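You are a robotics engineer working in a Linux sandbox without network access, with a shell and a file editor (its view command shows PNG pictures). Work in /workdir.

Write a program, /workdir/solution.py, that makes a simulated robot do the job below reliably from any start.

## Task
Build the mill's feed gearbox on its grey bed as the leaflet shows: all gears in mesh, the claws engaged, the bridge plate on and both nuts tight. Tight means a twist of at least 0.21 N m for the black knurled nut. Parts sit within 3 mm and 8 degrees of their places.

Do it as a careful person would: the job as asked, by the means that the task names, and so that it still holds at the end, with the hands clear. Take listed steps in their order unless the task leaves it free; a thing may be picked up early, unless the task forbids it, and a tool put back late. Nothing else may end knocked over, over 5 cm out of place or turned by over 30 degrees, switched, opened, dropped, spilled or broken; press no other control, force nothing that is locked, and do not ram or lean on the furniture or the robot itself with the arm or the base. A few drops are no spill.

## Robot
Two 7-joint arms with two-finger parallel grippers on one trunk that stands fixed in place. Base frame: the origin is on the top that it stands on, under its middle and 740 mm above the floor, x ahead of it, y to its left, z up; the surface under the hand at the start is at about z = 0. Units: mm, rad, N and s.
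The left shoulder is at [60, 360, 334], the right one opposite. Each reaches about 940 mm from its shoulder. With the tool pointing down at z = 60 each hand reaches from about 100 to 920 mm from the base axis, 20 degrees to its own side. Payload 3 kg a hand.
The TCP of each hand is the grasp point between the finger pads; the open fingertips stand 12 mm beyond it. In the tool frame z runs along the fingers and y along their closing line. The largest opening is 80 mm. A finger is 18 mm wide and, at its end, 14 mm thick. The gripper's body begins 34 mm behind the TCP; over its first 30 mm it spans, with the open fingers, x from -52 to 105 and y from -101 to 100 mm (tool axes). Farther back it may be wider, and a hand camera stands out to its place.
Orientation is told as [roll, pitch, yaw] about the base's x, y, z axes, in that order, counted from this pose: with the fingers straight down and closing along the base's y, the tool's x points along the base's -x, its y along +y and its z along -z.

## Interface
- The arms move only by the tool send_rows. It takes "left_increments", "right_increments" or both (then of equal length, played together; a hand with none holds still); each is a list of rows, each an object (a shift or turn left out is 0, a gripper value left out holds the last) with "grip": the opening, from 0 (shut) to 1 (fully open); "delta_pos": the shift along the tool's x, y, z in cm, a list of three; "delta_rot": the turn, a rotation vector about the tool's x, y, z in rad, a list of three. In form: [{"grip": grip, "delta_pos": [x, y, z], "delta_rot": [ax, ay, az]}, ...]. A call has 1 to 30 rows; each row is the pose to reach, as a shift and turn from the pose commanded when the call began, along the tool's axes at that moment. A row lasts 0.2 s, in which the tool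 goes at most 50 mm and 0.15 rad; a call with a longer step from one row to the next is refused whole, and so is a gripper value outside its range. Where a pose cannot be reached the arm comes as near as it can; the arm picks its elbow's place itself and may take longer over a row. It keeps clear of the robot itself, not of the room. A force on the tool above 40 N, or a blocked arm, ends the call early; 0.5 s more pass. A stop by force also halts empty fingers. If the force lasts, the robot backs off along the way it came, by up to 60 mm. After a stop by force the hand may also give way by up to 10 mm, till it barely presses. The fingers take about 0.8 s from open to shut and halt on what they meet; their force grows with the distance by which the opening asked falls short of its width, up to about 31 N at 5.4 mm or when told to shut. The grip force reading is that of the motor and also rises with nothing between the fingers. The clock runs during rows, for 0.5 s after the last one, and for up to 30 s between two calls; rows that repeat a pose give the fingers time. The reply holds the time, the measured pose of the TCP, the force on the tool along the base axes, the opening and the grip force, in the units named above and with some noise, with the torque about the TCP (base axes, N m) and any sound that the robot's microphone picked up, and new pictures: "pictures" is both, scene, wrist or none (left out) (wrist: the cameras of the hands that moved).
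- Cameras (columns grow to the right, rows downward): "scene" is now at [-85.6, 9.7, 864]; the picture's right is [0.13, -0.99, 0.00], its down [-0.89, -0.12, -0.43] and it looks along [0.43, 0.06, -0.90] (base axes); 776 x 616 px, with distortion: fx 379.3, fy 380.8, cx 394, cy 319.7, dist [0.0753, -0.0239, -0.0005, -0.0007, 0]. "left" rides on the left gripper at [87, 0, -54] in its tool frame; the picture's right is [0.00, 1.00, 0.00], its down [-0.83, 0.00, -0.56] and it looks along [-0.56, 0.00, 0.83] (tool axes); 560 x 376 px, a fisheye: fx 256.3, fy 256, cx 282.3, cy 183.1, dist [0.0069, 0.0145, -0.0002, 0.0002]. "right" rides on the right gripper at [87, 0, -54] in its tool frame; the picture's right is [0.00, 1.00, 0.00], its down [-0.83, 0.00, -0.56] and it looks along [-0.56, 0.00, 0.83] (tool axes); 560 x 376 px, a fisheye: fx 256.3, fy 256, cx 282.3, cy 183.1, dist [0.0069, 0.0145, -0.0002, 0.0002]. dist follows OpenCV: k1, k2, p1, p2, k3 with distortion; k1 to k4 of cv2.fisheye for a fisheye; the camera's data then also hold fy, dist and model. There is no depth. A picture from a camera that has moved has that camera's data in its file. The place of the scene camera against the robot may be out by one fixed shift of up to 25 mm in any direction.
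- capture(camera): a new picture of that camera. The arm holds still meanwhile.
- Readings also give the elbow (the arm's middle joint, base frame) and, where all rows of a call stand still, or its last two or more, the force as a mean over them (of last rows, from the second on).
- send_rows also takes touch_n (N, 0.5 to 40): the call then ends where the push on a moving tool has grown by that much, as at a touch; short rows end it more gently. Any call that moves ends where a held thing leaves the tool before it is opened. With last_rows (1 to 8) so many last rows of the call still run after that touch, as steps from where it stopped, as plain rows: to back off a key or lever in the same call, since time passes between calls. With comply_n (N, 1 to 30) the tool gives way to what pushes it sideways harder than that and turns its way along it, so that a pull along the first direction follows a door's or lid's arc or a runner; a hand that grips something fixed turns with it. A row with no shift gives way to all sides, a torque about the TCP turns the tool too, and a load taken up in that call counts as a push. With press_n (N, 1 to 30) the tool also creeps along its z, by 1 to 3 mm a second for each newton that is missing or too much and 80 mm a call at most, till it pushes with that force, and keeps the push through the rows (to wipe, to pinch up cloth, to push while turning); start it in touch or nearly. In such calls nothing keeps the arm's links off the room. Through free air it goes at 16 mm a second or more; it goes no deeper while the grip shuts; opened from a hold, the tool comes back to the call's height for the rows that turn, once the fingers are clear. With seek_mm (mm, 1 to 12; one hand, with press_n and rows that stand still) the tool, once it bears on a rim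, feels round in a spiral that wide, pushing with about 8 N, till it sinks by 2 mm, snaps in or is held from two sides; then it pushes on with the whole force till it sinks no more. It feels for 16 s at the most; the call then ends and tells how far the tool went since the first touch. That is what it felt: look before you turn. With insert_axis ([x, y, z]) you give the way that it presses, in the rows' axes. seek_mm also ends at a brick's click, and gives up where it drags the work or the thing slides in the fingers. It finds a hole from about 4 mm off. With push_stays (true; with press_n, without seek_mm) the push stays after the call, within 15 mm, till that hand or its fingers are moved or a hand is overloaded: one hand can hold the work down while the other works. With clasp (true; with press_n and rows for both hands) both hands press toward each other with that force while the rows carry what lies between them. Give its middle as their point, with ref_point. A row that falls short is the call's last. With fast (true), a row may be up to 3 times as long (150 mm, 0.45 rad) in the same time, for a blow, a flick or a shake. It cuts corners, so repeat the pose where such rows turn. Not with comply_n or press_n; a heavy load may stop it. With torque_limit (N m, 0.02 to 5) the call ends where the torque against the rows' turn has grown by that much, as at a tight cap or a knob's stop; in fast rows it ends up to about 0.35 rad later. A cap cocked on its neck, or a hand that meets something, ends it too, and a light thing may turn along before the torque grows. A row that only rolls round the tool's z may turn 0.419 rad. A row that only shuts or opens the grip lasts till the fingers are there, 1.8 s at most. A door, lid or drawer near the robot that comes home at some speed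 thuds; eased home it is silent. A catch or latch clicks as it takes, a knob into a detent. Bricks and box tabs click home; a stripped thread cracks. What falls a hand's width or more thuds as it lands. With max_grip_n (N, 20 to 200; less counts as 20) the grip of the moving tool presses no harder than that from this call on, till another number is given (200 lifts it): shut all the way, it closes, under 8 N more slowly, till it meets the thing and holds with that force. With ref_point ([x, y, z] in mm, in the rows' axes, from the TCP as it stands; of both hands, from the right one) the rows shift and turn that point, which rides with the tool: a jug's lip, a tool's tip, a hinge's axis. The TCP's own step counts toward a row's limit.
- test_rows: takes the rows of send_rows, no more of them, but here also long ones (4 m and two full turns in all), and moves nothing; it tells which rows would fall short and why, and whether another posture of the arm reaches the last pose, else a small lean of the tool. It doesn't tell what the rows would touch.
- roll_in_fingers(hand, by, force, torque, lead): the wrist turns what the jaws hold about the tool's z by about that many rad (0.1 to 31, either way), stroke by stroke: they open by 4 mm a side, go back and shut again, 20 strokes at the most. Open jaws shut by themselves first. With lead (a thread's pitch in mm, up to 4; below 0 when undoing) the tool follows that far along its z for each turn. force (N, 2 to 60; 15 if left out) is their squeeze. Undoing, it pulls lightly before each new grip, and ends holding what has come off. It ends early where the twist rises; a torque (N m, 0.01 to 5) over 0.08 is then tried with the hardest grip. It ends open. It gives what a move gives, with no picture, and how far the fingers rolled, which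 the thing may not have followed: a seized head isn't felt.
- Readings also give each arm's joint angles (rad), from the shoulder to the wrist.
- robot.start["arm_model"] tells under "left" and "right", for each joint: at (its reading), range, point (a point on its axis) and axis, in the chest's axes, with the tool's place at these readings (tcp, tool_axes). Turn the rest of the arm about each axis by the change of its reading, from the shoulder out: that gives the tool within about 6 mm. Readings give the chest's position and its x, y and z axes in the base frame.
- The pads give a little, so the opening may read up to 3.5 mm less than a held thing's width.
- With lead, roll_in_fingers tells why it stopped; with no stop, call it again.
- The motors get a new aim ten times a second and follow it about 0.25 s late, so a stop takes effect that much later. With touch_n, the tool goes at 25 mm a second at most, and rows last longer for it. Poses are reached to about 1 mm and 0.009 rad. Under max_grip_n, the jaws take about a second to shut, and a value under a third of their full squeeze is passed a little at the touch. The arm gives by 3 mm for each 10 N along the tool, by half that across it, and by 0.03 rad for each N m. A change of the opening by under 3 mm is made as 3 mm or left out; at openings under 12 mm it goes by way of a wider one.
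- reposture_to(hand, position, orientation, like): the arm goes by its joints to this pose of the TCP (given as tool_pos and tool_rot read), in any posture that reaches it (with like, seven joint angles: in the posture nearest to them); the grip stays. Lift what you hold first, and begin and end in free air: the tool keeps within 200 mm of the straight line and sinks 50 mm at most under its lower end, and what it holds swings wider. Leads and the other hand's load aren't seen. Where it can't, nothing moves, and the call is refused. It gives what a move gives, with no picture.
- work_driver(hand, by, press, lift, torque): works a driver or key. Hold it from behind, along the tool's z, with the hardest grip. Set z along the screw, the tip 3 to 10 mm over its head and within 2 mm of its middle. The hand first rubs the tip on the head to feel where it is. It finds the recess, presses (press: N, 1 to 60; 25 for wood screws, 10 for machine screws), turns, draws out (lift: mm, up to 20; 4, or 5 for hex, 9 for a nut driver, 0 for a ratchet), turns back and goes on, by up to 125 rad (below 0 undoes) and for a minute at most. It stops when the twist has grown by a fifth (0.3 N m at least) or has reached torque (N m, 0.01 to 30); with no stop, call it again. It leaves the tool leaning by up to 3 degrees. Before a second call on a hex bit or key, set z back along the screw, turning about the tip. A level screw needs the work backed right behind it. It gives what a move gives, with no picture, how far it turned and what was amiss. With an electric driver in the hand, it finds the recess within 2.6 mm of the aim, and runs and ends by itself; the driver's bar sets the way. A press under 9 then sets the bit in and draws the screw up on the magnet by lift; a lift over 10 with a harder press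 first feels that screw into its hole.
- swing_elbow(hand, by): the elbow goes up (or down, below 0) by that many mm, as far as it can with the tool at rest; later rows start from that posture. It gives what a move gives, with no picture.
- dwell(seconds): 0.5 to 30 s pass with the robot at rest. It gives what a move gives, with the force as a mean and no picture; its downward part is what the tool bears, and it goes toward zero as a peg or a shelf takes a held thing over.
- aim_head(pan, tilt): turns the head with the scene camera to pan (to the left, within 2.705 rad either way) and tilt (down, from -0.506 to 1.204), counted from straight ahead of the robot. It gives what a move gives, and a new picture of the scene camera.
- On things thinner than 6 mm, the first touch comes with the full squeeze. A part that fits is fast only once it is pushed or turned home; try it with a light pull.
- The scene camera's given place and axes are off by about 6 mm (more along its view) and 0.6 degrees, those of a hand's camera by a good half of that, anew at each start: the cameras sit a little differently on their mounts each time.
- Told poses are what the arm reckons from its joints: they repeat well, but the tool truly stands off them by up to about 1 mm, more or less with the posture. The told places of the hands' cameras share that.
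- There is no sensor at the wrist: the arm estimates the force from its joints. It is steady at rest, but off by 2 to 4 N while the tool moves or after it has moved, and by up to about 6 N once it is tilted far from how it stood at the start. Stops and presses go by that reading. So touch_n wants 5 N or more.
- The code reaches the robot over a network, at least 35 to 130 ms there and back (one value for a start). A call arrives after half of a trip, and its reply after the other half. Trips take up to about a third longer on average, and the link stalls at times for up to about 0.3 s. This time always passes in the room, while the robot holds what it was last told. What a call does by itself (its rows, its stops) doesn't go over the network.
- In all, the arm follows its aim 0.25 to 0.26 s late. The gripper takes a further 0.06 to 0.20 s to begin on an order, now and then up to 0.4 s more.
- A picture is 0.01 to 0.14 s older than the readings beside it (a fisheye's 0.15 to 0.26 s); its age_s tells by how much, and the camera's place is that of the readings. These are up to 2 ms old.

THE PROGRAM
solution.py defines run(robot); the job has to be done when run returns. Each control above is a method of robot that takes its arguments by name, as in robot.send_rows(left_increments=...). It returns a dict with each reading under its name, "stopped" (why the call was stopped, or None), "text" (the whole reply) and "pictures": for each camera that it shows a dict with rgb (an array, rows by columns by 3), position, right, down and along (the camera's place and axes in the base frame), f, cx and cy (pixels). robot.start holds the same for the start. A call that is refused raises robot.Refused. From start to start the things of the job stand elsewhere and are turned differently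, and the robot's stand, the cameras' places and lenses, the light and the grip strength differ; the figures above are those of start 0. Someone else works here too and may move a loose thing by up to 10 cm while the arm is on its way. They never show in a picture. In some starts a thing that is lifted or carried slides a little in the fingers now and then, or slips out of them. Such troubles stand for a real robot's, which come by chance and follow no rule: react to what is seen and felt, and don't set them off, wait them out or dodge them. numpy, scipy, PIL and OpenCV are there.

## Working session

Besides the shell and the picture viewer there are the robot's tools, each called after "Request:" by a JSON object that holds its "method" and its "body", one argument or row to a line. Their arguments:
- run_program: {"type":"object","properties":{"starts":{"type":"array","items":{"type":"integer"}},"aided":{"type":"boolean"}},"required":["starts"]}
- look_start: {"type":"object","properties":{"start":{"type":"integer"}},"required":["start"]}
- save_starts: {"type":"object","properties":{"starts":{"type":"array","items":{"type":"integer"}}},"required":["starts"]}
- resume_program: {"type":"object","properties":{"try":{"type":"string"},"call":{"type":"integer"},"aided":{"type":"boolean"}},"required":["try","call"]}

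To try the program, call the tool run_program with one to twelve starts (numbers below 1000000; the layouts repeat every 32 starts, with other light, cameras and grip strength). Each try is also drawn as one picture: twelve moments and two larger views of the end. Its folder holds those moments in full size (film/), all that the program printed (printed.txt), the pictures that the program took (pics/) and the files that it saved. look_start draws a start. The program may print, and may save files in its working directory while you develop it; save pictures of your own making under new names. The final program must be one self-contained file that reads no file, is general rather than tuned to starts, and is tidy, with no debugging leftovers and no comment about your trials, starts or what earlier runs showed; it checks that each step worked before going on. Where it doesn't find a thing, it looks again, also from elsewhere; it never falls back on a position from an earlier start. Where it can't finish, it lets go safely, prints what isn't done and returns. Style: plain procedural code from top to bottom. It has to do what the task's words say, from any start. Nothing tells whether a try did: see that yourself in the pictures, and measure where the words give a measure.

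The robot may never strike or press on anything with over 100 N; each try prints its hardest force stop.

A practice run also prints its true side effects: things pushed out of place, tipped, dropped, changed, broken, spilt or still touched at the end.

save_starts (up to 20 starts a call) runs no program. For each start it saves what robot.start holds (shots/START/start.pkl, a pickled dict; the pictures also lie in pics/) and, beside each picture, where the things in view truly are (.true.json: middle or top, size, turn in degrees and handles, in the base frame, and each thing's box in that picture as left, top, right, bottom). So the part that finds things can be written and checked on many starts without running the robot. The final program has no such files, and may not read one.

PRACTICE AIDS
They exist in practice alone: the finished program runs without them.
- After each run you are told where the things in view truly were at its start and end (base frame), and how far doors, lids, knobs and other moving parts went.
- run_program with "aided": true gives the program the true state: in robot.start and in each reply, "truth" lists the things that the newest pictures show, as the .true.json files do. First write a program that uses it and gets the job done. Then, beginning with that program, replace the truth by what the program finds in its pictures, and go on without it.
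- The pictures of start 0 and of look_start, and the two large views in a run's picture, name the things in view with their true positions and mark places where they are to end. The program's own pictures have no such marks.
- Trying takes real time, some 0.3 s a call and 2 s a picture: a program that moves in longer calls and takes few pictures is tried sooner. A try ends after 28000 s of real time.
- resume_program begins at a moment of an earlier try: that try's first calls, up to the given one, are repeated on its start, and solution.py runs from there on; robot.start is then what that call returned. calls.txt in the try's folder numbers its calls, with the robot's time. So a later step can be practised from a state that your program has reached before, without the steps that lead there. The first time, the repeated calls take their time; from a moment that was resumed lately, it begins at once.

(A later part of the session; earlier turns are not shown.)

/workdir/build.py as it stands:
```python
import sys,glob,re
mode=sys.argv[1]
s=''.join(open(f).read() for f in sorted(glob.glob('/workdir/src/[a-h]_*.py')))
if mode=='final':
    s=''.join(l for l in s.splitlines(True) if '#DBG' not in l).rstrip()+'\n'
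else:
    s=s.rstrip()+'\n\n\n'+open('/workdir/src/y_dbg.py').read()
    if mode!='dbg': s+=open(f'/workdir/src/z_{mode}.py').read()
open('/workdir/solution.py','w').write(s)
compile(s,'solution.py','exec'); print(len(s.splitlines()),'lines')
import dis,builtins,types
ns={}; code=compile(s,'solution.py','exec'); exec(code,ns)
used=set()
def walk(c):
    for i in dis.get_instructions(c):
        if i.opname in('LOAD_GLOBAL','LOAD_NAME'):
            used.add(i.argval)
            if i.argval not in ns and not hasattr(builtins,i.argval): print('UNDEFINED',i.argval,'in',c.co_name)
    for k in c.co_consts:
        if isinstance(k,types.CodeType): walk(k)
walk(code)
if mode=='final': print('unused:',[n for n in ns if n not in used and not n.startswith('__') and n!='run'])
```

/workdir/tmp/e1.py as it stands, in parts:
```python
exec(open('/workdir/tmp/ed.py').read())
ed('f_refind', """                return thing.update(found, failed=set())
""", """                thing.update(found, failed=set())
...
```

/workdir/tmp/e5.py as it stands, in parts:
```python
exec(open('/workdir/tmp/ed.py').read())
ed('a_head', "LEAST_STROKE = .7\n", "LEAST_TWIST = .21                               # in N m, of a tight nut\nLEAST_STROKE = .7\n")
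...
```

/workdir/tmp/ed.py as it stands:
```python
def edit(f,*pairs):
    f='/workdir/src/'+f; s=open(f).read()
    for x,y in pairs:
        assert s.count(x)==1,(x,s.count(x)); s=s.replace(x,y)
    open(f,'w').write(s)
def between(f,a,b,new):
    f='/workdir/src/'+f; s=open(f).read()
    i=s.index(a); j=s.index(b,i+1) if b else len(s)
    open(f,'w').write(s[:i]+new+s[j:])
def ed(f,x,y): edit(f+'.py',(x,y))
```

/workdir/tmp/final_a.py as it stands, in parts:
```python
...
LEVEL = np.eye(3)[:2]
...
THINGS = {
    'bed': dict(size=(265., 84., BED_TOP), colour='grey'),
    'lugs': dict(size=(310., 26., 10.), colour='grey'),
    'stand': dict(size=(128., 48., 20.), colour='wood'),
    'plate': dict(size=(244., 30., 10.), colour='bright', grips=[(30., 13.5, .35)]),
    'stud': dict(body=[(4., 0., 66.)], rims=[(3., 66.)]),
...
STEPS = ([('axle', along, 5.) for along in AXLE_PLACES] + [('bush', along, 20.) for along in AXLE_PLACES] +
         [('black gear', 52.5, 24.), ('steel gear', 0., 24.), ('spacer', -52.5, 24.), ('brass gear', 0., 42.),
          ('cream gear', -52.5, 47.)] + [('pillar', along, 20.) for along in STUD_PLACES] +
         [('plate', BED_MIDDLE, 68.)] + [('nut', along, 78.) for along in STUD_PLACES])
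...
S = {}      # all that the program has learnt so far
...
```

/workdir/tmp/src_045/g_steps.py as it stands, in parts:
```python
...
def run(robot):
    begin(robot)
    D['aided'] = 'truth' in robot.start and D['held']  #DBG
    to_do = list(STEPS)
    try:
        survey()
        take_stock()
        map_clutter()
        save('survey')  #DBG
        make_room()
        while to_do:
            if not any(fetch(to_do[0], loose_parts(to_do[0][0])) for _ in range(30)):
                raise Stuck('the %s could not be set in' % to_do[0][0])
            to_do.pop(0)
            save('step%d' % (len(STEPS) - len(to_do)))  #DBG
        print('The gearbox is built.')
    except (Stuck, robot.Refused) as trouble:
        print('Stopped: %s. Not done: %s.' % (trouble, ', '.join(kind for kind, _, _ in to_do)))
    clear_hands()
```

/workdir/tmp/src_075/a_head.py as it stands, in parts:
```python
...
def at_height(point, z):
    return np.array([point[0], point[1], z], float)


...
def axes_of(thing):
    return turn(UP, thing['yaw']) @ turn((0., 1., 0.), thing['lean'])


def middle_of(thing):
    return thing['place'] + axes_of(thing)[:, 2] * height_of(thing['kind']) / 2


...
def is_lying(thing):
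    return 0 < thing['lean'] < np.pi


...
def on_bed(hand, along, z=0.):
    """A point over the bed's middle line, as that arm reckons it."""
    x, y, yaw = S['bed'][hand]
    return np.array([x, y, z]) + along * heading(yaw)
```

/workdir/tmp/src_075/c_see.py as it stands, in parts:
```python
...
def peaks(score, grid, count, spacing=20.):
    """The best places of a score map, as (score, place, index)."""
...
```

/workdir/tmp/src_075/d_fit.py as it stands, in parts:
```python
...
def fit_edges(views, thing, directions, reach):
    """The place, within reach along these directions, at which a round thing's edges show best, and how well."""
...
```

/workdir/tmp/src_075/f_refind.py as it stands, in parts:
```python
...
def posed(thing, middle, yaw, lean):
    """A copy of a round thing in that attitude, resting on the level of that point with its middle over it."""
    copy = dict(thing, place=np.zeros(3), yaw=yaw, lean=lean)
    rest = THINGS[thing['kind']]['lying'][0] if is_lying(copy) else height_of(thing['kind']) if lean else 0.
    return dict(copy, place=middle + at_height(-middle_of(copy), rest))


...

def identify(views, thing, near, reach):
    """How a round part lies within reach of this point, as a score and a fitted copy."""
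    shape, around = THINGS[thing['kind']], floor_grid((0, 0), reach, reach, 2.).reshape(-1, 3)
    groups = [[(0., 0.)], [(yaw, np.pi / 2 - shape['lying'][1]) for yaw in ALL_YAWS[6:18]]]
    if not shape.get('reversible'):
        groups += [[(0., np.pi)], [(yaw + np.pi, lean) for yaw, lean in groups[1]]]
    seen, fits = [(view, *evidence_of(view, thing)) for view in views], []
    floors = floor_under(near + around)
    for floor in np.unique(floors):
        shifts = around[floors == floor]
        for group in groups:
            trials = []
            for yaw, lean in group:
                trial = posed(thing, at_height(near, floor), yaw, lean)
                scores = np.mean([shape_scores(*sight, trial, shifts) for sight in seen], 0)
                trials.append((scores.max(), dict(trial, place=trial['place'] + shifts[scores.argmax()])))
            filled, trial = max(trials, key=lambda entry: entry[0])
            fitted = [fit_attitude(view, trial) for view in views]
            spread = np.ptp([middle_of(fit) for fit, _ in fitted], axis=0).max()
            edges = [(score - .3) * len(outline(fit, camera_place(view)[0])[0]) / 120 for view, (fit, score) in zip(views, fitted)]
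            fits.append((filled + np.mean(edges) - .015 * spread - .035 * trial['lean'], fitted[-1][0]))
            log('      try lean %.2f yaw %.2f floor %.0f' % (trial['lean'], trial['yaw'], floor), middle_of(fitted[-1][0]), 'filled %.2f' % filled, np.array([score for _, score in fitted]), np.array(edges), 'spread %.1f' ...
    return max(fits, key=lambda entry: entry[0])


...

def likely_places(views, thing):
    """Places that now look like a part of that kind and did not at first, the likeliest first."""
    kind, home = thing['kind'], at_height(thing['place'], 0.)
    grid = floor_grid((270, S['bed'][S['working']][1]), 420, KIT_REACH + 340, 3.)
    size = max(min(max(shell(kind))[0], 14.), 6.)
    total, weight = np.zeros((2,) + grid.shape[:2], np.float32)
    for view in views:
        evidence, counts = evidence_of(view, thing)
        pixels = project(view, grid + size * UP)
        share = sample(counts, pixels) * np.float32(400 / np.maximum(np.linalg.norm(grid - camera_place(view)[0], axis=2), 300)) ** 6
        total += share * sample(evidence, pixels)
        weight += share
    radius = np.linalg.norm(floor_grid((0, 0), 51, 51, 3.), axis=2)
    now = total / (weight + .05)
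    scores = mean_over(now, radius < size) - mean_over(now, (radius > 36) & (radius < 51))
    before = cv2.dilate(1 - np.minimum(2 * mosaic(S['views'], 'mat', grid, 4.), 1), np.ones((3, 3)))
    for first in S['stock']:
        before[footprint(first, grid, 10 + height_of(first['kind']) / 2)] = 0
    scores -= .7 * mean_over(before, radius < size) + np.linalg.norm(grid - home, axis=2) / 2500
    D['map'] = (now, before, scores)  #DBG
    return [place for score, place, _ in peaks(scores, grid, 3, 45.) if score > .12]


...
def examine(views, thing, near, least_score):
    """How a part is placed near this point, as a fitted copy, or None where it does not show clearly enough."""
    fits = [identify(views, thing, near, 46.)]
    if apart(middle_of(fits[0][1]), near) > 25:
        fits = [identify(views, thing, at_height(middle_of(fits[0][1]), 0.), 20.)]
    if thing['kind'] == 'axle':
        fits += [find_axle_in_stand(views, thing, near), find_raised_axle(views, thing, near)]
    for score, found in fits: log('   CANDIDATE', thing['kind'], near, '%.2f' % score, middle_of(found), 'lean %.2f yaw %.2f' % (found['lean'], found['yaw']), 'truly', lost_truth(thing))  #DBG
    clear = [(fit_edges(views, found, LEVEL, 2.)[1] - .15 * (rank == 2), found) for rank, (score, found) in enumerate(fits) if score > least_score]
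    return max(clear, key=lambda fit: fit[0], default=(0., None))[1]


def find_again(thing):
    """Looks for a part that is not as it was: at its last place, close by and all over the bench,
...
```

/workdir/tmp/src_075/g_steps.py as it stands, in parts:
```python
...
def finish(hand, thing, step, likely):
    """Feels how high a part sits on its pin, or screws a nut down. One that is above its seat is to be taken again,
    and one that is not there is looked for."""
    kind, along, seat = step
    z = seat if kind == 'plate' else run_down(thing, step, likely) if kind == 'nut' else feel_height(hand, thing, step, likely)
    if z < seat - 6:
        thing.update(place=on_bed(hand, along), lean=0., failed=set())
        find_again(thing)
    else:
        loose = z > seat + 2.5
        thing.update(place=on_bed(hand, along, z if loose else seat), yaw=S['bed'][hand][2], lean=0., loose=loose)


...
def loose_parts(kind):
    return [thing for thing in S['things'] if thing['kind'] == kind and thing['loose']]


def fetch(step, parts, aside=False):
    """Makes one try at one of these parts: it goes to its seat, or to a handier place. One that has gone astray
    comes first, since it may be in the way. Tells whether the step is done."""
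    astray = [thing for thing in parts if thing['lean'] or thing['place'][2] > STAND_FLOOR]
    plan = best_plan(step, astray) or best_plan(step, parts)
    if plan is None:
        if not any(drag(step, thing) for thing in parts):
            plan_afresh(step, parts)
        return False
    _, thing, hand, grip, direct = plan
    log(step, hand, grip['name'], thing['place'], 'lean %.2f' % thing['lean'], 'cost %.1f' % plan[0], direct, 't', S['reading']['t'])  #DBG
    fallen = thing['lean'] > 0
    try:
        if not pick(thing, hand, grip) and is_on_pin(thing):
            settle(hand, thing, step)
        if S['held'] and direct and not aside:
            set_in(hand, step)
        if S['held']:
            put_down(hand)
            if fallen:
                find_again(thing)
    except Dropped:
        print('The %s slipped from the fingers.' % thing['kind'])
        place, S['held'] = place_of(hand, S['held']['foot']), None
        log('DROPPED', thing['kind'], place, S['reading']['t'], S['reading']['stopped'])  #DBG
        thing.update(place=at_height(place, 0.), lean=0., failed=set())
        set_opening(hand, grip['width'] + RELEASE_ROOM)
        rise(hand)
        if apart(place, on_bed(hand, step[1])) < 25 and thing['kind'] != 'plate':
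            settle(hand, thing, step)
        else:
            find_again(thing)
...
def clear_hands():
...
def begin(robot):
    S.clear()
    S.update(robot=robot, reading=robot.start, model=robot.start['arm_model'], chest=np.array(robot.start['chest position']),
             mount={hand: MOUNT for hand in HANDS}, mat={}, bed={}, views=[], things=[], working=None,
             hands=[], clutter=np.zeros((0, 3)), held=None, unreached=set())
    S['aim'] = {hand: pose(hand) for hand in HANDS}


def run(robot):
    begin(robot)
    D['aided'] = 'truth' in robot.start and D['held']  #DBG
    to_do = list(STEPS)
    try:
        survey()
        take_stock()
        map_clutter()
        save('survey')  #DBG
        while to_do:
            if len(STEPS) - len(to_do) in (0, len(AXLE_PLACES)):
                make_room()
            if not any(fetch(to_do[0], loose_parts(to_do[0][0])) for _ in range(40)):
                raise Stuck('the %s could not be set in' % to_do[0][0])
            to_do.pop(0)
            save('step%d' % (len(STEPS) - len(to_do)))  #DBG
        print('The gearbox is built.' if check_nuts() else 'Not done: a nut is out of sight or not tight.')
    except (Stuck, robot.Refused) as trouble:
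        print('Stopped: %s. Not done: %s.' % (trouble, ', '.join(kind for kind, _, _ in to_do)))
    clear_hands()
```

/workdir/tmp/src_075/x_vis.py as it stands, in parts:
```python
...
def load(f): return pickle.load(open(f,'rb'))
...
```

```bash
cd /workdir; sed -n 262,355p src/g_steps.py; cat tmp/i1.py; cat tmp/reb.py
```

```text
                move(hand, spot - 4 * UP, step=1., touch_n=6)
                log('   on top', pose(hand)[0] - spot, S['reading'][hand + '_wrist_force'], 'shift', shift)  #DBG
                move(hand, rest=3, press_n=DRAG_PRESS, insert_axis=downward(hand))
                log('   pressed', pose(hand)[0] - spot, S['reading'][hand + '_wrist_force'])  #DBG
                move(hand, pose(hand)[0] + shift, step=3., press_n=DRAG_PRESS, insert_axis=downward(hand))
                log('   dragged', pose(hand)[0] - spot, S['reading'][hand + '_wrist_force'], lost_truth(thing))  #DBG
                thing['place'] = thing['place'] + at_height(pose(hand)[0] - spot, 0.)
                find_again(thing)
            elif spot is not None:
                rule_out(thing, hand, grip)
            return True
    return False


# ---------------------------------------------------------------- putting down

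def let_go(hand):
    width, S['held'] = S['held']['width'], None
    set_opening(hand, width + RELEASE_ROOM)
    rise(hand)


def free_places(hand, thing, points, yaws):
    """Where a part can lie on the open mat, as (place, yaw), the roomiest and handiest first."""
    places = floor_grid((400, S['bed'][hand][1]), 160, 420, 20.).reshape(-1, 3)
    reach = {arm: np.linalg.norm(places - at_height(shoulder(arm), 0), axis=1) for arm in S['hands']}
    awkward = sum(np.maximum(np.abs(distance - 510) - 170, 0) * (1. if arm == hand else .2) for arm, distance in reach.items())
    tree, found = KDTree(points[:, :2]), []
    for yaw in yaws:
        edge = cloud(dict(thing, place=np.zeros(3), yaw=yaw))[::11]
        room = tree.query((places[:, None] + edge)[..., :2], distance_upper_bound=70.)[0].min(1)
        cost = np.maximum(70 - room, 0) + awkward + .03 * np.linalg.norm(places - S['aim'][hand][0], axis=1)
        found += [(cost[index], places[index], yaw) for index in np.flatnonzero(room > 12)]
    return [(place, yaw) for _, place, yaw in sorted(found, key=lambda entry: entry[0])]


def can_be_stood_up(hand, points, thing):
    return any(ways_to_part(hand, points, thing, grip) for grip in grips_for(thing, 0.) if not grip['later'][1])


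def put_down(hand):
    """Puts the held part on a free place of the mat; one that is to lie, so that it can be stood up from there."""
    held = S['held']
    thing, foot, (tilt, lean) = held['thing'], held['foot'], held['later']
    resting = dict(thing, lean=lean)
    rest = posed(thing, np.zeros(3), 0., lean)['place'][2] if lean else 0.
    z = max(least_height(tilt) - 2 + (tool_axes(0., tilt) @ foot)[2], rest)
    yaws = ALL_YAWS[::2] if thing['kind'] == 'plate' else np.pi + np.arange(-1.3, 1.4, .65) if is_lying(resting) else [0.]
    points, tries = obstacles(hand, thing, STEPS[:-3]), 0
    for place, yaw in free_places(hand, resting, points, yaws)[:400]:
        ways = ways_to(hand, points, at_height(place, z), foot, held['width'] + FINGER_ROOM + 10, tilt,
                       [yaw - held['spin']] if has_direction(resting) else ALL_YAWS)
        if not ways or ways[0][0] > DETOUR_COST:
            continue
        if is_lying(resting) and not can_be_stood_up(hand, points, dict(resting, place=at_height(place, rest), yaw=yaw)):
            continue
        if come_over(hand, ways):
            carry(hand, foot, at_height(place, z + 20))
            lower(hand, foot, place, z - (3 if z == rest else 0), 1.)
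            thing.update(place=at_height(place_of(hand, foot), rest), yaw=yaw, lean=lean, failed=set())
            log('   put down', thing['kind'], thing['place'], 'yaw %.2f lean %.2f cost %.1f' % (yaw, lean, ways[0][0]), 'z', z)  #DBG
            let_go(hand)
            return
        tries += 1
        if tries == 4:
            break
    raise Stuck('no free place to put the %s down' % thing['kind'])


# ---------------------------------------------------------------- setting in

def entry_height(step):
    kind, along, _ = step
    return BED_TOP if kind == 'axle' else STUD_TOP if kind == 'plate' or along in STUD_PLACES else AXLE_TOP


def feel_for_hole(hand):
    """Feels round in a spiral till the held part sinks. Returns where its foot then is."""
    move(hand, rest=4, press_n=9, seek_mm=4, insert_axis=downward(hand))
    log('   SEEK', place_of(hand, S['held']['foot']), S['reading']['t'], S['reading']['stopped'])  #DBG
    return place_of(hand, S['held']['foot'])


def can_turn(hand, points, step, grip, angle):
    """Whether the hand, in that grip on a step's part, has room and postures to turn so far about the upright."""
    for between in np.linspace(0., angle, int(abs(angle) / .13) + 2)[1:]:
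        axes = turn(UP, between) @ S['aim'][hand][1]
        pos = on_bed(hand, *step[1:]) - axes @ grip['foot']
        if not posture(hand, pos, axes) or gaps(points, pos, axes, grip['width'] + RELEASE_ROOM).min() <= 0:
            return False
    return True


def slide_on(hand, step):
__name__='x'
exec(open('/workdir/tmp/reb.py').read())
import inspect
src=open('/workdir/solution.py').read()
i=src.index('def identify('); j=src.index('def straight_edges')
exec(src[i:j].replace("            fits.append((filled +","            print('      lean %.2f yaw %.2f'%(trial['lean'],trial['yaw']),middle_of(fitted[-1][0]),'filled %.2f'%filled,'edges',np.array(edges),np.array([s for _,s in fitted]),'spread %.1f'%spread,'-> %.2f'%(filled + np.mean(edges) - .015 * spread - .035 * trial['lean']))\n            fits.append((filled +"))
def T(kind,k=0): return [t for t in S['things'] if t['kind']==kind][k]
def state245():
    load(245); S['working']='left'
    T('axle',0).update(place=on_bed('left',52.5,5.),loose=False)
    for kind,p in (('steel gear',(400,317)),('brass gear',(358,837)),('plate',(419,898))): T(kind)['place']=np.array([*p,0.])
    T('plate')['yaw']=np.radians(150); T('nut',1)['place']=np.array([400,638,0.])
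    a=T('axle',1); a.update(place=on_bed('left',0.)); return a
def state243():
    load(243); S['working']='left'
    used=set()
    for kind,along,seat in STEPS[:9]:
        t=next(t for t in S['things'] if t['kind']==kind and t['loose']); t.update(place=on_bed('left',along,seat),loose=False)
    T('plate').update(place=np.array([406,-93,0.]),yaw=np.radians(91))
    return T('brass gear')
if sys.argv[1]=='245':
    a=state245(); run='075_start245'
    for names,near in ((('289_left','297_left'),on_bed('left',0.)),(('312_left','321_left'),np.array([270,480,0.])),(('329_left','342_left'),np.array([570,370,0.])),(('399_left','408_left'),on_bed('left',0.))):
        V=[pv(run,n) for n in names]; print(names)
        f=examine(V,a,near,.55); print('  found',f and (middle_of(f),f['lean'],f['yaw']), 'raised',[(s,middle_of(x),x['lean']) for s,x in [find_raised_axle(V,a,near)]])
    print(likely_places([pv(run,n) for n in ('302_left','304_left','306_left')],a))
if sys.argv[1]=='243':
    b=state243(); run='075_start243'
    for names,near in ((('869_left','877_left'),np.array([170,-205,0.])),(('929_left','937_left'),np.array([370,-180,0.])),(('957_left','965_left'),np.array([370,-180,0.])),(('1009_left',),np.array([370,-170,0.]))):
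        V=[pv(run,n) for n in names]; print(names)
        f=examine(V,b,near,.55); print('  found',f and (middle_of(f),f['lean'],f['yaw']))
import sys,pickle,json,glob,time,types
exec(open('/workdir/solution.py').read())
np.set_printoptions(precision=2,suppress=True,linewidth=200)
log=lambda *a:None
def pv(run,name,width=80.):
    hand=name.split('_')[1]
    j=json.load(open(f'/workdir/runs/{run}/pics/{name}.json')); j['rgb']=cv2.imread(f'/workdir/runs/{run}/pics/{name}.png')[...,::-1].copy()
    C=np.array([j['right'],j['down'],j['along']]).T
    axes=C@MOUNT[1].T; u,_,vt=np.linalg.svd(axes); axes=u@vt
    pos=np.array(j['position'])-axes@MOUNT[0]
    S['reading']={hand+'_gripper_width':width}
    v=make_view(hand,j,pos,axes); v['rgb']=j['rgb']; v['name']=name
    return v
def load(n):
    S.clear(); S.update(pickle.load(open(f'/workdir/tmp/state{n}.pkl','rb')))
if __name__=='__main__':
    n=int(sys.argv[1]); run=f'075_start{n}'
    begin(types.SimpleNamespace(start=pickle.load(open(f'/workdir/shots/{n}/start.pkl','rb'))))
    names=sorted((f.split('/')[-1][:-4] for f in glob.glob(f'/workdir/runs/{run}/pics/*.png')),key=lambda s:int(s.split('_')[0]))[3:]
    V=[pv(run,x) for x in names if int(x.split('_')[0])<(141 if n==243 else 86)]
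    print([(v['name'],round(v['pos'][2])) for v in V])
    S['views']=V[:8]
    grid = floor_grid((300, 0), 300, 900, 3.)
    scores, yaws = long_scores(S['views'], 'bed', grid, np.pi / 2 + np.arange(-.5, .51, .05))
    score, place, index = peaks(scores, grid, 1)[0]
    S['bed'] = {hand: np.r_[place[:2], yaws[index]] for hand in HANDS}
    for hand in HANDS[::-1]:
        cal=[v for v in V[8:] if v['hand']==hand and v['pos'][2]<250]
        if cal and fit_mount(hand,cal):
            orient_bed(hand,cal); S['hands'].append(hand); S['views']+=cal[1::2]+[v for v in V[8:] if v['hand']==hand and v['pos'][2]>=250]
    S['views']=[v for v in S['views'] if v['hand'] in S['hands']]
    take_stock(); map_clutter(); S['robot']=None
    print(S['bed'],[(t['kind'],t['place']) for t in S['things']])
    pickle.dump(dict(S),open(f'/workdir/tmp/state{n}.pkl','wb'))
```

```bash
cd /workdir; cat src/a_head.py; grep -n "def map_clutter" -A32 src/e_survey.py; nproc
```

```text
"""Builds the mill's feed gearbox on its bed. Lengths are in mm, angles in rad, forces in N."""
import cv2
import numpy as np
from scipy.optimize import least_squares
from scipy.spatial import KDTree
from scipy.spatial.transform import Rotation
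import pickle, time  #DBG

UP = np.array([0., 0., 1.])
LEVEL = np.eye(3)[:2]
RING = np.array([(np.cos(angle), np.sin(angle), 0.) for angle in np.arange(36) * np.pi / 18])
ALL_YAWS = np.arange(24) * np.pi / 12

# The robot.
HANDS = ('right', 'left')
OTHER = {'right': 'left', 'left': 'right'}
SIDE = {'right': 1, 'left': -1}
DOWNWARD = np.diag([-1., 1., -1.])      # the tool's axes at roll = pitch = yaw = 0
UPPER_ARM, ELBOW_CRANK, FOREARM, WRIST_CRANK, HAND_LENGTH = 316., 82.5, 384., 88., 206.7
MOUNT = np.array([87., 0., -54.]), np.array([[0., -.827, -.5622], [1., 0., 0.], [0., -.5622, .827]])
MAST = np.array([-35., 0., 0.])                 # where its upper part stands, from the chest
BRACKET = (80., 36.)                            # how far the mast's bracket hides the bench, ahead and sideways
TRAVEL_HEIGHT, APPROACH_HEIGHT = 195., 165.     # of the TCP, for moves by the joints and for straight ones
TILTS = (0., .2, .35, -.35, .5, -.45, .6, -.55, .7, .8, .9, 1., 1.1)    # of the hand, where it cannot come straight down
DIPS = (-.42, -.55)                             # tilts in which it takes a lying part to stand it up
FINGER_ROOM, NARROW_ROOM = 14., 2.              # how much wider than a part the fingers come down
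RELEASE_ROOM = 9.                               # and go up
MOST_SLIDE = 6.5                                # by which a part may have slid down in the fingers
DETOUR_COST = 20.                               # of putting a part down and taking it again
NUT_GRIP = 30.                                  # which limits the twist on a nut
LEAST_TWIST = .21                               # in N m, of a tight nut
LEAST_STROKE = .7
DRAG_PRESS = 6.

# Where a hand looks over the bench from: angle toward the other arm, distance from its shoulder, height and tilt.
NEAR_SPOTS = [(inward, 400., 300., .45) for inward in (-.35, .15, .65, 1.15)]
FAR_SPOTS = [(inward, 540., 290., .25) for inward in (1.1, .6, .1, -.5)] + [(inward, 400., 300., .45) for inward in (-.9, -1.45)]

# The bed. Places on it are counted along its length from the middle axle, positive toward the nearer stud.
BED_MIDDLE, BED_TOP, HOLE_RADIUS = -7.5, 20., 5.2
AXLE_PLACES, AXLE_TOP = (52.5, 0., -52.5), 81.
STUD_PLACES, STUD_TOP, THREAD_LEAD = (100., -115.), 86., 1.25 / (2 * np.pi)
STAND_PLACES, STAND_FLOOR, STAND_PLAY = (-40., 0., 40.), 6., .18
KIT_REACH = 440.        # the kit lies within this distance to either side of its bed
WALL_DISTANCE = 470.    # behind the bed

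# Colours as middle and spread of (log brightness, log red/green, log blue/green) against the mat.
COLOURS = {
    'mat': ((0., 0., 0.), (2., .07, .06)),
    'grey': ((.25, .17, .11), (.3, .06, .06)),
    'bright': ((.85, .19, .15), (.33, .06, .06)),
    'steel': ((.65, .19, .15), (.45, .06, .06)),
    'black': ((-.2, .17, .18), (.35, .07, .07)),
    'cream': ((.75, .25, 0.), (.35, .06, .07)),
    'brass': ((.3, .38, -.85), (.6, .14, .3)),
    'copper': ((-.1, .56, -.3), (.6, .17, .2)),
    'wood': ((.1, .46, -.28), (.35, .08, .1)),
    'blue': ((0., .03, .33), (.6, .1, .11)),
}

# The things as they stand upright, with heights from their foot.
#   size: length, width and height of a flat thing      body: (radius, bottom, top) of a round thing's cylinders
#   rims: (radius, height) of its sharp edges           teeth: their number and outer radius
#   face: (inner radius, outer radius, height) of the coloured face by which it is known
#   grips: (width between the fingers, height of the TCP, steepest tilt of the hand)
#   lying: height of the foot and slope of the axis when it lies on its side
THINGS = {
    'bed': dict(size=(265., 84., BED_TOP), colour='grey'),
    'lugs': dict(size=(310., 26., 10.), colour='grey'),
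    'stand': dict(size=(128., 48., 20.), colour='wood'),
    'plate': dict(size=(244., 30., 10.), colour='bright', grips=[(30., 13.5, .35)]),
    'stud': dict(body=[(4., 0., 66.)], rims=[(3., 66.)]),
    'axle': dict(body=[(5., 0., 76.)], rims=[(2.9, 0.), (2.9, 76.)], colour='bright', face=(0., 3., 76.),
                 grips=[(10., 63., 1.1)], lying=(5., 0.), reversible=True),
    'axle in its hole': dict(body=[(5., 14., 76.)], rims=[(6., 14.), (2.9, 76.)]),
    'bush': dict(body=[(12.4, 0., 4.), (7.9, 4., 47.)], colour='copper', face=(4.5, 8., 47.),
                 rims=[(5., 0.), (12.4, 0.), (12.4, 4.), (7.9, 46.8), (5., 46.8)],
                 grips=[(16., 42., 1.1)], lying=(12.7, -.104)),
    'black gear': dict(body=[(14.5, 0., 12.), (12.2, 12., 42.)], teeth=(14, 20.), colour='black', face=(8.5, 12.2, 42.),
                       rims=[(8.2, 0.), (14.5, 0.), (14.5, 11.2), (12.2, 41.3), (8.2, 41.3)],
                       grips=[(24., 39., 1.1)], lying=(22., -.24)),
    'steel gear': dict(body=[(31.7, 0., 12.), (13.6, 12., 18.)], teeth=(28, 37.5), colour='steel', face=(14., 32., 12.), height=23.,
                       rims=[(8.1, 0.), (31.7, 0.), (31.7, 11.), (13.6, 17.2), (8.1, 17.2)],
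                       grips=[(27., 24.7, .35), (74., 13.5, .85)], lying=(37., 0.)),
    'spacer': dict(body=[(12.3, 0., 23.)], colour='bright', face=(8.5, 12.3, 22.5),
                   rims=[(8.1, 0.), (12.3, 0.), (12.3, 22.1), (8.1, 22.1)],
                   grips=[(24., 26., 1.)], lying=(12., 0.), reversible=True),
    'brass gear': dict(body=[(17., 5., 17.), (12., 17., 24.)], teeth=(16, 22.5), colour='brass',
                       face=(9., 18., 20.), rims=[(8.1, 5.5), (17., 5.5), (17., 16.3), (12., 23.3), (8.1, 23.3)],
                       grips=[(44., 19., 1.), (24., 30., .35)], lying=(22., 0.)),
    'cream gear': dict(body=[(29.3, 0., 12.), (13.6, 12., 19.)], teeth=(26, 35.), colour='cream', face=(9., 30., 12.),
                       rims=[(8.1, 0.), (29.3, 0.), (29.3, 11.), (13.6, 18.), (8.1, 18.)],
                       grips=[(69., 13.5, .85), (27., 25., .35)], lying=(34.5, 0.)),
    'pillar': dict(body=[(10.2, 0., 48.)], colour='blue', face=(4., 10.3, 47.5),
                   rims=[(4., 0.), (10.2, 0.), (10.2, 47.2), (4., 47.2)],
                   grips=[(20., 42., 1.1)], lying=(10., 0.), reversible=True),
    'nut': dict(body=[(8.7, 0., 5.), (14.8, 5., 17.)], colour='black', face=(5., 14.4, 17.),
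                rims=[(4.4, .3), (8.7, .3), (8.7, 5.), (14.8, 5.5), (14.8, 16.2), (4.4, 16.2)],
                grips=[(29., 17., 1.)], lying=(14.6, 0.)),
}
SMALL_PARTS = ('nut', 'spacer')

# The leaflet's steps as (part, place on the bed, height of the part's foot when it is home).
STEPS = ([('axle', along, 5.) for along in AXLE_PLACES] + [('bush', along, 20.) for along in AXLE_PLACES] +
         [('black gear', 52.5, 24.), ('steel gear', 0., 24.), ('spacer', -52.5, 24.), ('brass gear', 0., 42.),
          ('cream gear', -52.5, 47.)] + [('pillar', along, 20.) for along in STUD_PLACES] +
         [('plate', BED_MIDDLE, 68.)] + [('nut', along, 78.) for along in STUD_PLACES])

# Parts that may have to be turned to go home: between which heights teeth or claws meet end on, and the turns to try.
TURNS = {'steel gear': (MOST_SLIDE, 13.3, (.11, .055, -.055, .028, -.083, .083, -.028)),
         'cream gear': (MOST_SLIDE, 13.3, (.12, .06, -.06, .03, -.09, .09, -.03)),
         'brass gear': (2., 9.5, (.7, -.7, .35, -.35, 1.05, -1.05)),
         'plate': (0., 0., (.012, -.012, .024, -.024))}

S = {}      # all that the program has learnt so far


class Stuck(Exception):
    """A step cannot be finished."""


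class Dropped(Exception):
    """The part has left the fingers."""


# ---------------------------------------------------------------- geometry

def turn(axis, angle):
    x, y, z = axis
    k = np.array([[0., -z, y], [z, 0., -x], [-y, x, 0.]])
    return np.eye(3) + np.sin(angle) * k + (1 - np.cos(angle)) * k @ k


def turn_vector(matrix):
    return cv2.Rodrigues(matrix)[0].ravel()


def angle_between(axes, other_axes):
    return np.linalg.norm(turn_vector(axes.T @ other_axes))


def dot(a, b):
    return np.sum(a * b, -1, keepdims=True)


def unit(vector):
    return vector / np.sqrt(dot(vector, vector))


def wrap(angle, period=2 * np.pi):
    return (angle + period / 2) % period - period / 2


def heading(angle):
    return np.stack([np.cos(angle), np.sin(angle), np.zeros_like(angle)], -1)


def bearing(vector):
    return float(np.arctan2(vector[1], vector[0]))


def at_height(point, z):
    return np.array([point[0], point[1], z], float)


def apart(a, b):
    return float(np.hypot(a[0] - b[0], a[1] - b[1]))


def floor_grid(centre, reach_x, reach_y, cell):
    xs, ys = (centre[axis] + np.linspace(-reach, reach, round(2 * reach / cell) + 1) for axis, reach in enumerate((reach_x, reach_y)))
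    return np.dstack(np.meshgrid(xs, ys, [0.], indexing='ij'))


def yaw_of(axes):
    return bearing(axes[:, 1]) - np.pi / 2


def tool_axes(yaw, tilt=0.):
    """Fingers down; a tilt about the closing line lifts the camera's side of the hand."""
    return turn(UP, yaw) @ turn((0., 1., 0.), tilt) @ DOWNWARD


# ---------------------------------------------------------------- things
# A thing has a kind, the place of its foot, a yaw, and a lean by which its top is tipped toward that yaw.

def add_thing(kind, place, yaw=0., loose=True):
    S['things'].append(dict(kind=kind, place=place, yaw=yaw, lean=0., loose=loose, failed=set()))
    return S['things'][-1]


def is_flat(kind):
    return 'size' in THINGS[kind]


def height_of(kind):
    return THINGS[kind]['size'][2] if is_flat(kind) else THINGS[kind].get('height', THINGS[kind]['body'][-1][2])


def axes_of(thing):
    return turn(UP, thing['yaw']) @ turn((0., 1., 0.), thing['lean'])


def middle_of(thing):
    return thing['place'] + axes_of(thing)[:, 2] * height_of(thing['kind']) / 2


def shell(kind):
    """The cylinders of a round thing, teeth included."""
    body = THINGS[kind]['body']
    widest = max(body)[0]
    return [(THINGS[kind].get('teeth', (0, widest))[1] if radius == widest else radius, bottom, top) for radius, bottom, top in body]


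def column(radius, bottom, top):
    rings = [(r, top) for r in np.arange(radius, 0, -8.)] + [(radius, z) for z in np.arange(bottom, top - 3, 10.)]
    return np.vstack([r * RING[::1 if r > 14 else 3] + z * UP for r, z in rings])


def cloud(thing):
    """Points on the outside of a thing."""
    if is_flat(thing['kind']):
        length, width, top = THINGS[thing['kind']]['size']
        face = floor_grid((0, 0), length / 2, width / 2, 4.)
        edge = np.vstack([face[0], face[-1], face[:, 0], face[:, -1]])
        points = np.vstack([face.reshape(-1, 3) + top * UP] + [edge + z * UP for z in np.arange(0., top, 5.)])
    else:
        points = np.vstack([column(*piece) for piece in shell(thing['kind'])])
    return thing['place'] + points @ axes_of(thing).T


def top_of(thing):
    return cloud(thing)[:, 2].max()


def footprint(thing, points, margin):
    """Which of these points lie within the margin of a thing, seen from above."""
    kind = thing['kind']
    local = np.abs((points - middle_of(thing)) @ turn(UP, thing['yaw']))[..., :2]
    if is_flat(kind):
        return (local - np.array(THINGS[kind]['size'][:2]) / 2).max(-1) < margin
    if is_lying(thing):
        return (local - (height_of(kind) / 2, max(shell(kind))[0])).max(-1) < margin
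    return np.linalg.norm(local, axis=-1) < max(shell(kind))[0] + margin


def is_lying(thing):
    return 0 < thing['lean'] < np.pi


def is_on_pin(thing):
    return thing['place'][2] > BED_TOP and not thing['lean'] and not is_flat(thing['kind'])


def others_than(thing):
    return [other for other in S['things'] if other is not thing]


def on_bed(hand, along, z=0.):
    """A point over the bed's middle line, as that arm reckons it."""
    x, y, yaw = S['bed'][hand]
    return np.array([x, y, z]) + along * heading(yaw)


135:def map_clutter():
136-    """Whatever else hides the mat from all sides is in the way, and so is the wall. Leaflets lean away from their foot."""
137-    cell, levels = 8., np.array([3., 15., 28., 42., 56., 70., 90., 115., 145., 180., 220.])
138-    bed = on_bed(S['hands'][0], 0.)
139-    grid = floor_grid((480, bed[1]), 256, KIT_REACH + 200, cell)
140-    points = grid + levels[:, None, None, None] * UP
141-    solid = np.ones(points.shape[:-1], bool)
142-    for view in S['views']:
143-        mat = cv2.erode(np.float32(likeness(view, 'mat') > .2) * view['open'], np.ones((3, 3)))
144-        solid &= sample(mat, project(view, points)) < .5
145-    solid[5:] = np.logical_and.accumulate(solid[5:])
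146-    for thing in S['things']:
147-        solid[:, footprint(thing, grid, 22.)] = False
148-    for hand in HANDS:
149-        solid[3:, np.linalg.norm(grid - at_height(shoulder(hand), 0), axis=2) < 260] = False
150-    height = (solid * (1.15 * levels + 6)[:, None, None]).max(0)
151-    beyond_mat = (grid[..., 0] <= 480) & (np.convolve(solid[0].all(0), np.ones(11), 'same') > 0)
152-    height[beyond_mat] = np.minimum(height[beyond_mat], 60.)
153-    for row in np.flatnonzero(grid[:, 0, 0] > 480):
154-        height[row] = np.minimum(height[row], height[row - 1] + 1.45 * cell + 4 * (height[row - 1] == 0))
155-    height = np.maximum(height, cv2.dilate(height * (height > 60), np.ones((1, 5))))
156-    layers = [grid[height > z] + np.minimum(height[height > z], z + 20)[:, None] * UP for z in np.arange(0., 270., 20.)]
157-    wall = [(bed[0] + WALL_DISTANCE, y, z) for y in np.arange(-1000., 1000., 25.) for z in np.arange(0., 600., 25.)]
158-    S['clutter'] = np.vstack(layers + [wall])
159-    S['height'] = (grid, height)  #DBG
160-
161-
2
```

```bash
cd /workdir; cat src/z_r.py; cat src/y_dbg.py; grep -n "def obstacles" -A22 src/*.py | cut -d- -f3- | head -40; ls runs/075_start243/pics | sort -n | awk -F_ '$1>820 && $1<1100' | tr '\n' ' '; cat runs/075_start243/printed.txt | head
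```

```text
def run(robot):
    begin(robot)
    aim, t = S['aim'], robot.start['t']
    path, first, count = TABLE[round(t)]
    restore(robot, path)
    S['aim'] = aim
    for step in STEPS[first:first + count]:
        print(step, any(fetch(step, loose_parts(step[0])) for _ in range(40)))
    clear_hands()


TABLE = {233: ('067_start216/step2', 2, 1), 598: ('067_start217/step7', 7, 1), 596: ('067_start217/step7', 7, 1), 563: ('067_start226/step7', 7, 1), 750: ('067_start227/step10', 10, 1)}
np.set_printoptions(precision=2, suppress=True, linewidth=200)
D = dict(n=0, tag='v', truth={}, log=None, held=False, aided=False)
def log(*a):
    if D['log'] is None: D['log'] = open('log.txt', 'w')
    print(*a, file=D['log'], flush=True)
def keep(hand, picture):
    r = S['reading']
    for t in r.get('truth') or []:
        D['truth'][(t['name'], *t['centre'][:2])] = t
    pickle.dump(dict(pic=picture, truth=r.get('truth'), pose=pose(hand), hand=hand, mount=S['mount'][hand], bed=S['bed'].get(hand), info=D.get('info'),
                     things=S['things'], mat=S['mat'].get(hand),
                     r={k: v for k, v in r.items() if k not in ('pictures', 'truth')}), open(f"v{D['n']:03d}_{D['tag']}.pkl", 'wb'))
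    D['n'] += 1


NM={'flanged bush':'bush','short spacer':'spacer','blue pillar':'pillar','black knurled nut':'nut','bridge plate':'plate','steel axle':'axle','axle stand':'stand'}
def terr(thing, T=None):
    T = T or D['truth'].values()
    return min([apart(middle_of(thing), t['centre']) for t in T if NM.get(t['name'], t['name']) == thing['kind']] or [-1])
def save(name):
    log('SAVE', name, 't', S['reading']['t'])
    pickle.dump({k: v for k, v in S.items() if k not in ('robot', 'views', 'reading')}, open(name + '.state', 'wb'))
def restore(robot, path):
    S.update(pickle.load(open('/workdir/runs/' + path + '.state', 'rb')), robot=robot, reading=robot.start, views=[])


def tr(goal, kind):
    return [(t['centre'],t['foot_top_z'],t['tilt'],t['yaw']) for t in S['reading'].get('truth') or [] if apart(t['centre'],goal)<12 and NM.get(t['name'],t['name'])==kind]
def held_error(hand):
    kind=S['held']['thing']['kind']; pos,axes=pose(hand)
    T=[t for t in S['reading'].get('truth') or [] if NM.get(t['name'],t['name'])==kind and np.linalg.norm(t['centre']-pos)<90]
    if T:
        e=turn(UP,yaw_of(axes)).T@(T[0]['centre']-place_of(hand,S['held']['foot'])-UP*height_of(kind)/2)
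        log('   SLID' if np.abs(e).max()>1.8 or T[0]['tilt']>1.5 and kind!='steel gear' else '   held',kind,e,'tilt',T[0]['tilt'],'width %.1f'%(opening(hand)-S['held']['width']))


def lost_truth(thing):
    known = [o for o in others_than(thing) if o['kind'] == thing['kind']]
    return [(t['centre'], t['tilt']) for t in S['reading'].get('truth') or [] if NM.get(t['name'], t['name']) == thing['kind'] and all(apart(t['centre'], middle_of(o)) > 8 for o in known)]


src/f_plan.py:12:def obstacles(hand, skip, steps=()):
    """Points on all that stands about, but for one thing, and on the parts of these steps as they will sit."""
    seated = [dict(kind=kind, place=on_bed(hand, along, seat), yaw=S['bed'][hand][2], lean=0.) for kind, along, seat in steps]
    return np.vstack([S['clutter'], robot_body(hand, 18. if steps else 0.)] + [cloud(thing) for thing in others_than(skip) + seated])


def gaps(points, pos, axes, width, reach=19.):
    """How far each piece of the hand is from the nearest of these points, as far as they are within reach of the hand."""
    inner = min(width, 80.) / 2
    pieces = np.array([
        [(-9, inner, -10), (9, inner + 14, 12)],        # finger tips
        [(-11, inner, -34), (11, inner + 28, -10)],     # finger roots
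        [(-20, 0, -100), (31, 102, -34)],               # body
        [(-31, 0, -100), (31, 50, -52)],                # palm
        [(-53, 0, -100), (-20, 18, -42)],               # plug
        [(31, 0, -100), (106, 18, -42)],                # camera
    ], np.float32)
    local = np.float32((points - pos) @ axes)
    local = local[(np.abs(local + (0, 0, 120)) < np.add((106, 106, 132), reach)).all(1), None]
    local[..., 1] = np.abs(local[..., 1])
    x, y, z = local.transpose(2, 0, 1)
    wrist = np.maximum(np.hypot(x, y) - np.clip(-z / 2 - 3, 47, 64), z + 100)
    return np.hstack([np.maximum(pieces[:, 0] - local, local - pieces[:, 1]).max(2), wrist]).min(0, initial=99.)
852_left.json 852_left.png 854_left.json 854_left.png 869_left.json 869_left.png 877_left.json 877_left.png 885_left.json 885_left.png 887_left.json 887_left.png 904_left.json 904_left.png 912_left.json 912_left.png 918_left.json 918_left.png 921_left.json 921_left.png 929_left.json 929_left.png 937_left.json 937_left.png 945_left.json 945_left.png 947_left.json 947_left.png 957_left.json 957_left.png 965_left.json 965_left.png 975_right.json 975_right.png 977_right.json 977_right.png 1007_left.json 1007_left.png 1009_left.json 1009_left.png 1075_left.json 1075_left.png 1077_left.json 1077_left.png The plate slipped from the fingers.
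The axle slipped from the fingers.
The steel gear slipped from the fingers.
The steel gear slipped from the fingers.
The steel gear slipped from the fingers.
The brass gear slipped from the fingers.
The brass gear slipped from the fingers.
The brass gear slipped from the fingers.
Stopped: the brass gear could not be set in. Not done: brass gear, cream gear, pillar, pillar, plate, nut, nut.
```

```bash
cd /workdir; sed -n '770,860p' runs/075_start243/calls.txt | cut -c1-150; ls runs/075_start245/pics | sort -n | awk -F_ '$1>180' | tr '\n' ' '
```

```text
770 1102.6 s send_rows
771 1104.7 s send_rows
772 1106.3 s send_rows
773 1107.5 s send_rows
774 1107.6 s test_rows
775 1108.7 s send_rows
776 1112.0 s reposture_to
777 1112.2 s test_rows
778 1113.2 s send_rows
779 1114.8 s send_rows
780 1115.8 s send_rows
781 1122.4 s send_rows
782 1123.9 s send_rows
783 1124.7 s send_rows
784 1126.2 s send_rows
785 1127.9 s send_rows
786 1129.1 s send_rows
787 1129.7 s test_rows
788 1130.7 s send_rows
789 1135.2 s reposture_to
790 1135.3 s test_rows
791 1136.7 s send_rows
792 1138.5 s send_rows
793 1139.5 s send_rows
794 1141.0 s send_rows
795 1142.1 s send_rows
796 1143.1 s send_rows
797 1144.0 s send_rows
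798 1146.2 s send_rows
799 1148.0 s send_rows
800 1149.2 s send_rows
801 1151.1 s send_rows
802 1151.9 s send_rows
803 1153.5 s send_rows
804 1153.7 s test_rows
805 1155.1 s send_rows
806 1159.0 s reposture_to
807 1159.1 s test_rows
808 1160.5 s send_rows
809 1162.0 s send_rows
810 1163.0 s send_rows
811 1163.1 s test_rows
812 1164.1 s send_rows
813 1165.5 s send_rows
814 1169.4 s reposture_to
815 1169.5 s test_rows
816 1171.0 s send_rows
817 1172.4 s send_rows
818 1173.4 s send_rows
819 1174.6 s test_rows
820 1175.6 s send_rows
821 1177.0 s send_rows
822 1178.1 s reposture_to
823 1178.2 s test_rows
824 1179.7 s send_rows
825 1181.3 s send_rows
826 1182.3 s send_rows
827 1183.9 s send_rows
828 1185.0 s send_rows
829 1186.0 s send_rows
830 1187.0 s send_rows
831 1189.2 s send_rows
832 1191.3 s send_rows
833 1192.9 s send_rows
834 1193.1 s test_rows
835 1194.5 s send_rows
836 1197.2 s reposture_to
837 1199.3 s send_rows
838 1201.1 s send_rows
839 1201.2 s test_rows
840 1202.7 s reposture_to
841 1202.8 s test_rows
842 1203.6 s send_rows
843 1205.0 s send_rows
844 1206.0 s send_rows
845 1206.2 s test_rows
846 1207.2 s send_rows
847 1208.0 s send_rows
848 1210.6 s reposture_to
849 1210.7 s test_rows
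850 1211.5 s send_rows
851 1212.9 s send_rows
852 1213.9 s send_rows
853 1217.0 s send_rows
854 1217.9 s send_rows
855 1221.0 s reposture_to
856 1221.1 s test_rows
857 1221.9 s send_rows
858 1223.0 s send_rows
859 1223.8 s send_rows
860 1226.0 s reposture_to
203_left.json 203_left.png 206_left.json 206_left.png 240_left.json 240_left.png 242_left.json 242_left.png 289_left.json 289_left.png 297_left.json 297_left.png 302_left.json 302_left.png 304_left.json 304_left.png 306_left.json 306_left.png 312_left.json 312_left.png 321_left.json 321_left.png 329_left.json 329_left.png 342_left.json 342_left.png 352_left.json 352_left.png 354_left.json 354_left.png 399_left.json 399_left.png 408_left.json 408_left.png 416_left.json 416_left.png 418_left.json 418_left.png 444_left.json 444_left.png 446_left.json 446_left.png 478_left.json 478_left.png 486_left.json 486_left.png 494_left.json 494_left.png 496_left.json 496_left.png 
```

```bash
cd /workdir; cat > tmp/e76.py <<'EOF'
exec(open('/workdir/tmp/ed.py').read())
ed('a_head', "#   lying: height of the foot and slope of the axis when it lies on its side\n",
   "#   lying: height of the foot and slope of the axis when it lies on its side\n"
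   "#   reversible: it fits either way up                   two_faced: it does not, but looks much the same\n")
ed('a_head', "grips=[(44., 19., 1.), (24., 30., .35)], lying=(22., 0.)),", "grips=[(44., 19., 1.), (24., 30., .35)], lying=(22., 0.), two_faced=True),")
ed('a_head', "lean=0., loose=loose, failed=set()))", "lean=0., loose=loose, failed=set(), misfits=0))")
ed('f_refind', '''def identify(views, thing, near, reach):
''', '''def doubt(views, thing, trial):
    """How much less likely an attitude is: parts tend to stay upright, and a two-faced one as it was laid down."""
    if THINGS[thing['kind']].get('two_faced') and len(views) == 2:
        return .02 * trial['lean'] - .06 * (is_lying(thing) and axes_of(thing)[:, 2] @ axes_of(trial)[:, 2] > .7)
    return .035 * trial['lean']


def identify(views, thing, near, reach):
''')
ed('f_refind', '''            filled, trial = max(trials, key=lambda entry: entry[0])
''', '''            filled, trial = max(trials, key=lambda entry: entry[0])
            if floor and thing['kind'] == 'axle':       # it mirrors what it lies on
                filled *= 1.4
''')
ed('f_refind', "- .015 * spread - .035 * trial['lean'], fitted", "- .015 * spread - doubt(views, thing, trial), fitted")
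ed('f_refind', '''def likely_places(views, thing):
''', '''def is_in_clutter(point):
    """Whether something tall that is not of the kit stands here, such as a leaflet with its drawings of the parts."""
    return np.linalg.norm(S['clutter'][S['clutter'][:, 2] > 40, :2] - point[:2], axis=1).min() < 8


def likely_places(views, thing):
''')
ed('f_refind', "    return [place for score, place, _ in peaks(scores, grid, 3, 45.) if score > .12]",
   "    return [place for score, place, _ in peaks(scores, grid, 6, 45.) if score > .12 and not is_in_clutter(place)][:3]")
ed('f_refind', "    clear = [(fit_edges(views, found, LEVEL, 2.)[1] - .15 * (rank == 2), found) for rank, (score, found) in enumerate(fits) if score > least_score]",
   "    clear = [(fit_edges(views, found, LEVEL, 2.)[1] - .15 * (rank == 2), found) for rank, (score, found) in enumerate(fits)\n"
   "             if score > least_score and not is_in_clutter(middle_of(found))]")
ed('g_steps', "yaw=S['bed'][hand][2], lean=0., loose=loose)", "yaw=S['bed'][hand][2], lean=0., loose=loose,\n                     misfits=thing['misfits'] + loose)")
ed('g_steps', '''    comes first, since it may be in the way. Tells whether the step is done."""''',
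   '''    comes first, since it may be in the way, and a two-faced one that again and again sits too high is taken to be
    upside down. Tells whether the step is done."""''')
ed('g_steps', "    fallen = thing['lean'] > 0\n", "    fallen, upturned = thing['lean'] > 0, THINGS[thing['kind']].get('two_faced') and thing['misfits'] > 1\n")
ed('g_steps', "        if S['held'] and direct and not aside:\n", "        if S['held'] and direct and not (aside or upturned):\n")
ed('g_steps', '''            if fallen:
                find_again(thing)
''', '''            if fallen:
                find_again(thing)
            elif upturned:
                thing.update(posed(thing, thing['place'], 0., np.pi), misfits=0)
''')
ed('g_steps', "for _ in range(40)):", "for _ in range(30)):")
EOF
python3 tmp/e76.py
cat > src/z_r.py <<'EOF'


def run(robot):
    begin(robot)
    aim, t = S['aim'], robot.start['t']
    n = 243 if t > 900 else 245
    S.update(pickle.load(open('/workdir/tmp/state%d.pkl' % n, 'rb')))
    S.update(robot=robot, reading=robot.start, aim=aim, working='left')
    for t in S['things']:
        t['misfits'] = 0
    T = lambda kind, k=0: [t for t in S['things'] if t['kind'] == kind][k]
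    if n == 245:
        T('axle', 0).update(place=on_bed('left', 52.5, 5.), loose=False)
        for kind, p in (('steel gear', (400, 317)), ('brass gear', (358, 837)), ('plate', (419, 898))): T(kind)['place'] = np.array([*p, 0.])
        T('plate')['yaw'] = np.radians(150); T('nut', 1)['place'] = np.array([400, 638, 0.])
        T('axle', 1).update(place=on_bed('left', 0.))
        find_again(T('axle', 1))
        steps = STEPS[1:3]
    else:
        for kind, along, seat in STEPS[:9]:
            t = next(t for t in S['things'] if t['kind'] == kind and t['loose']); t.update(place=on_bed('left', along, seat), loose=False)
        T('plate').update(place=np.array([406, -93, 0.]), yaw=np.radians(91))
        T('brass gear').update(place=np.array([370, -170, 0.]))
        find_again(T('brass gear'))
        T('brass gear').update(posed(T('brass gear'), at_height(T('brass gear')['place'], 0.), 0., 0.))
        steps = STEPS[9:10]
    for step in steps:
        print(step, any(fetch(step, loose_parts(step[0])) for _ in range(12)))
    clear_hands()
EOF
python3 build.py final; python3 - <<'EOF'
import glob
for n,p in ((243,1007),(245,289)):
    k=sorted(int(f.split('/')[-1].split('_')[0]) for f in glob.glob(f'/workdir/runs/075_start{n}/pics/*.png'))
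    print(n,sum(0<x<p for x in k))
EOF
sed -n '925,950p' runs/075_start243/calls.txt | tr '\n' ';'; echo; sed -n '255,280p' runs/075_start245/calls.txt | tr '\n' ';'; grep -n "def peaks" -A14 src/*.py | cut -d- -f3-
```

```text
1914 lines
unused: []
243 96
245 33
925 1311.3 s send_rows;926 1312.2 s send_rows;927 1313.0 s send_rows;928 1314.7 s send_rows;929 1315.5 s send_rows;930 1316.4 s send_rows;931 1317.8 s send_rows;932 1319.6 s send_rows;933 1321.8 s send_rows;934 1323.2 s send_rows;935 1333.1 s send_rows;936 1337.6 s reposture_to;937 1337.7 s test_rows;938 1339.3 s reposture_to;939 1340.1 s reposture_to;940 1344.9 s reposture_to;941 1348.5 s reposture_to;942 1348.6 s test_rows;943 1349.4 s send_rows;944 1351.0 s send_rows;945 1352.1 s send_rows;946 1353.8 s send_rows;947 1354.8 s send_rows;948 1355.9 s send_rows;949 1356.9 s send_rows;950 1359.1 s send_rows;
255 389.8 s reposture_to;256 389.9 s test_rows;257 391.2 s send_rows;258 392.5 s send_rows;259 393.6 s send_rows;260 395.4 s send_rows;261 396.4 s send_rows;262 400.0 s reposture_to;263 400.9 s send_rows;264 403.1 s reposture_to;265 404.8 s send_rows;266 406.9 s reposture_to;267 407.8 s send_rows;268 408.4 s test_rows;269 409.7 s reposture_to;270 409.8 s test_rows;271 410.9 s send_rows;272 412.2 s send_rows;273 413.2 s send_rows;274 413.2 s test_rows;275 414.2 s send_rows;276 415.3 s send_rows;277 417.2 s reposture_to;278 417.2 s test_rows;279 419.9 s send_rows;280 421.3 s send_rows;src/c_see.py:108:def peaks(score, grid, count, spacing=20.):
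    """The best places of a score map, as (score, place, index)."""
    score, found = score.copy(), []
    for _ in range(count):
        index = np.unravel_index(score.argmax(), score.shape)
        found.append((float(score[index]), grid[index].copy(), index))
        score[np.linalg.norm(grid - grid[index], axis=2) < spacing] = -9
    return found
```

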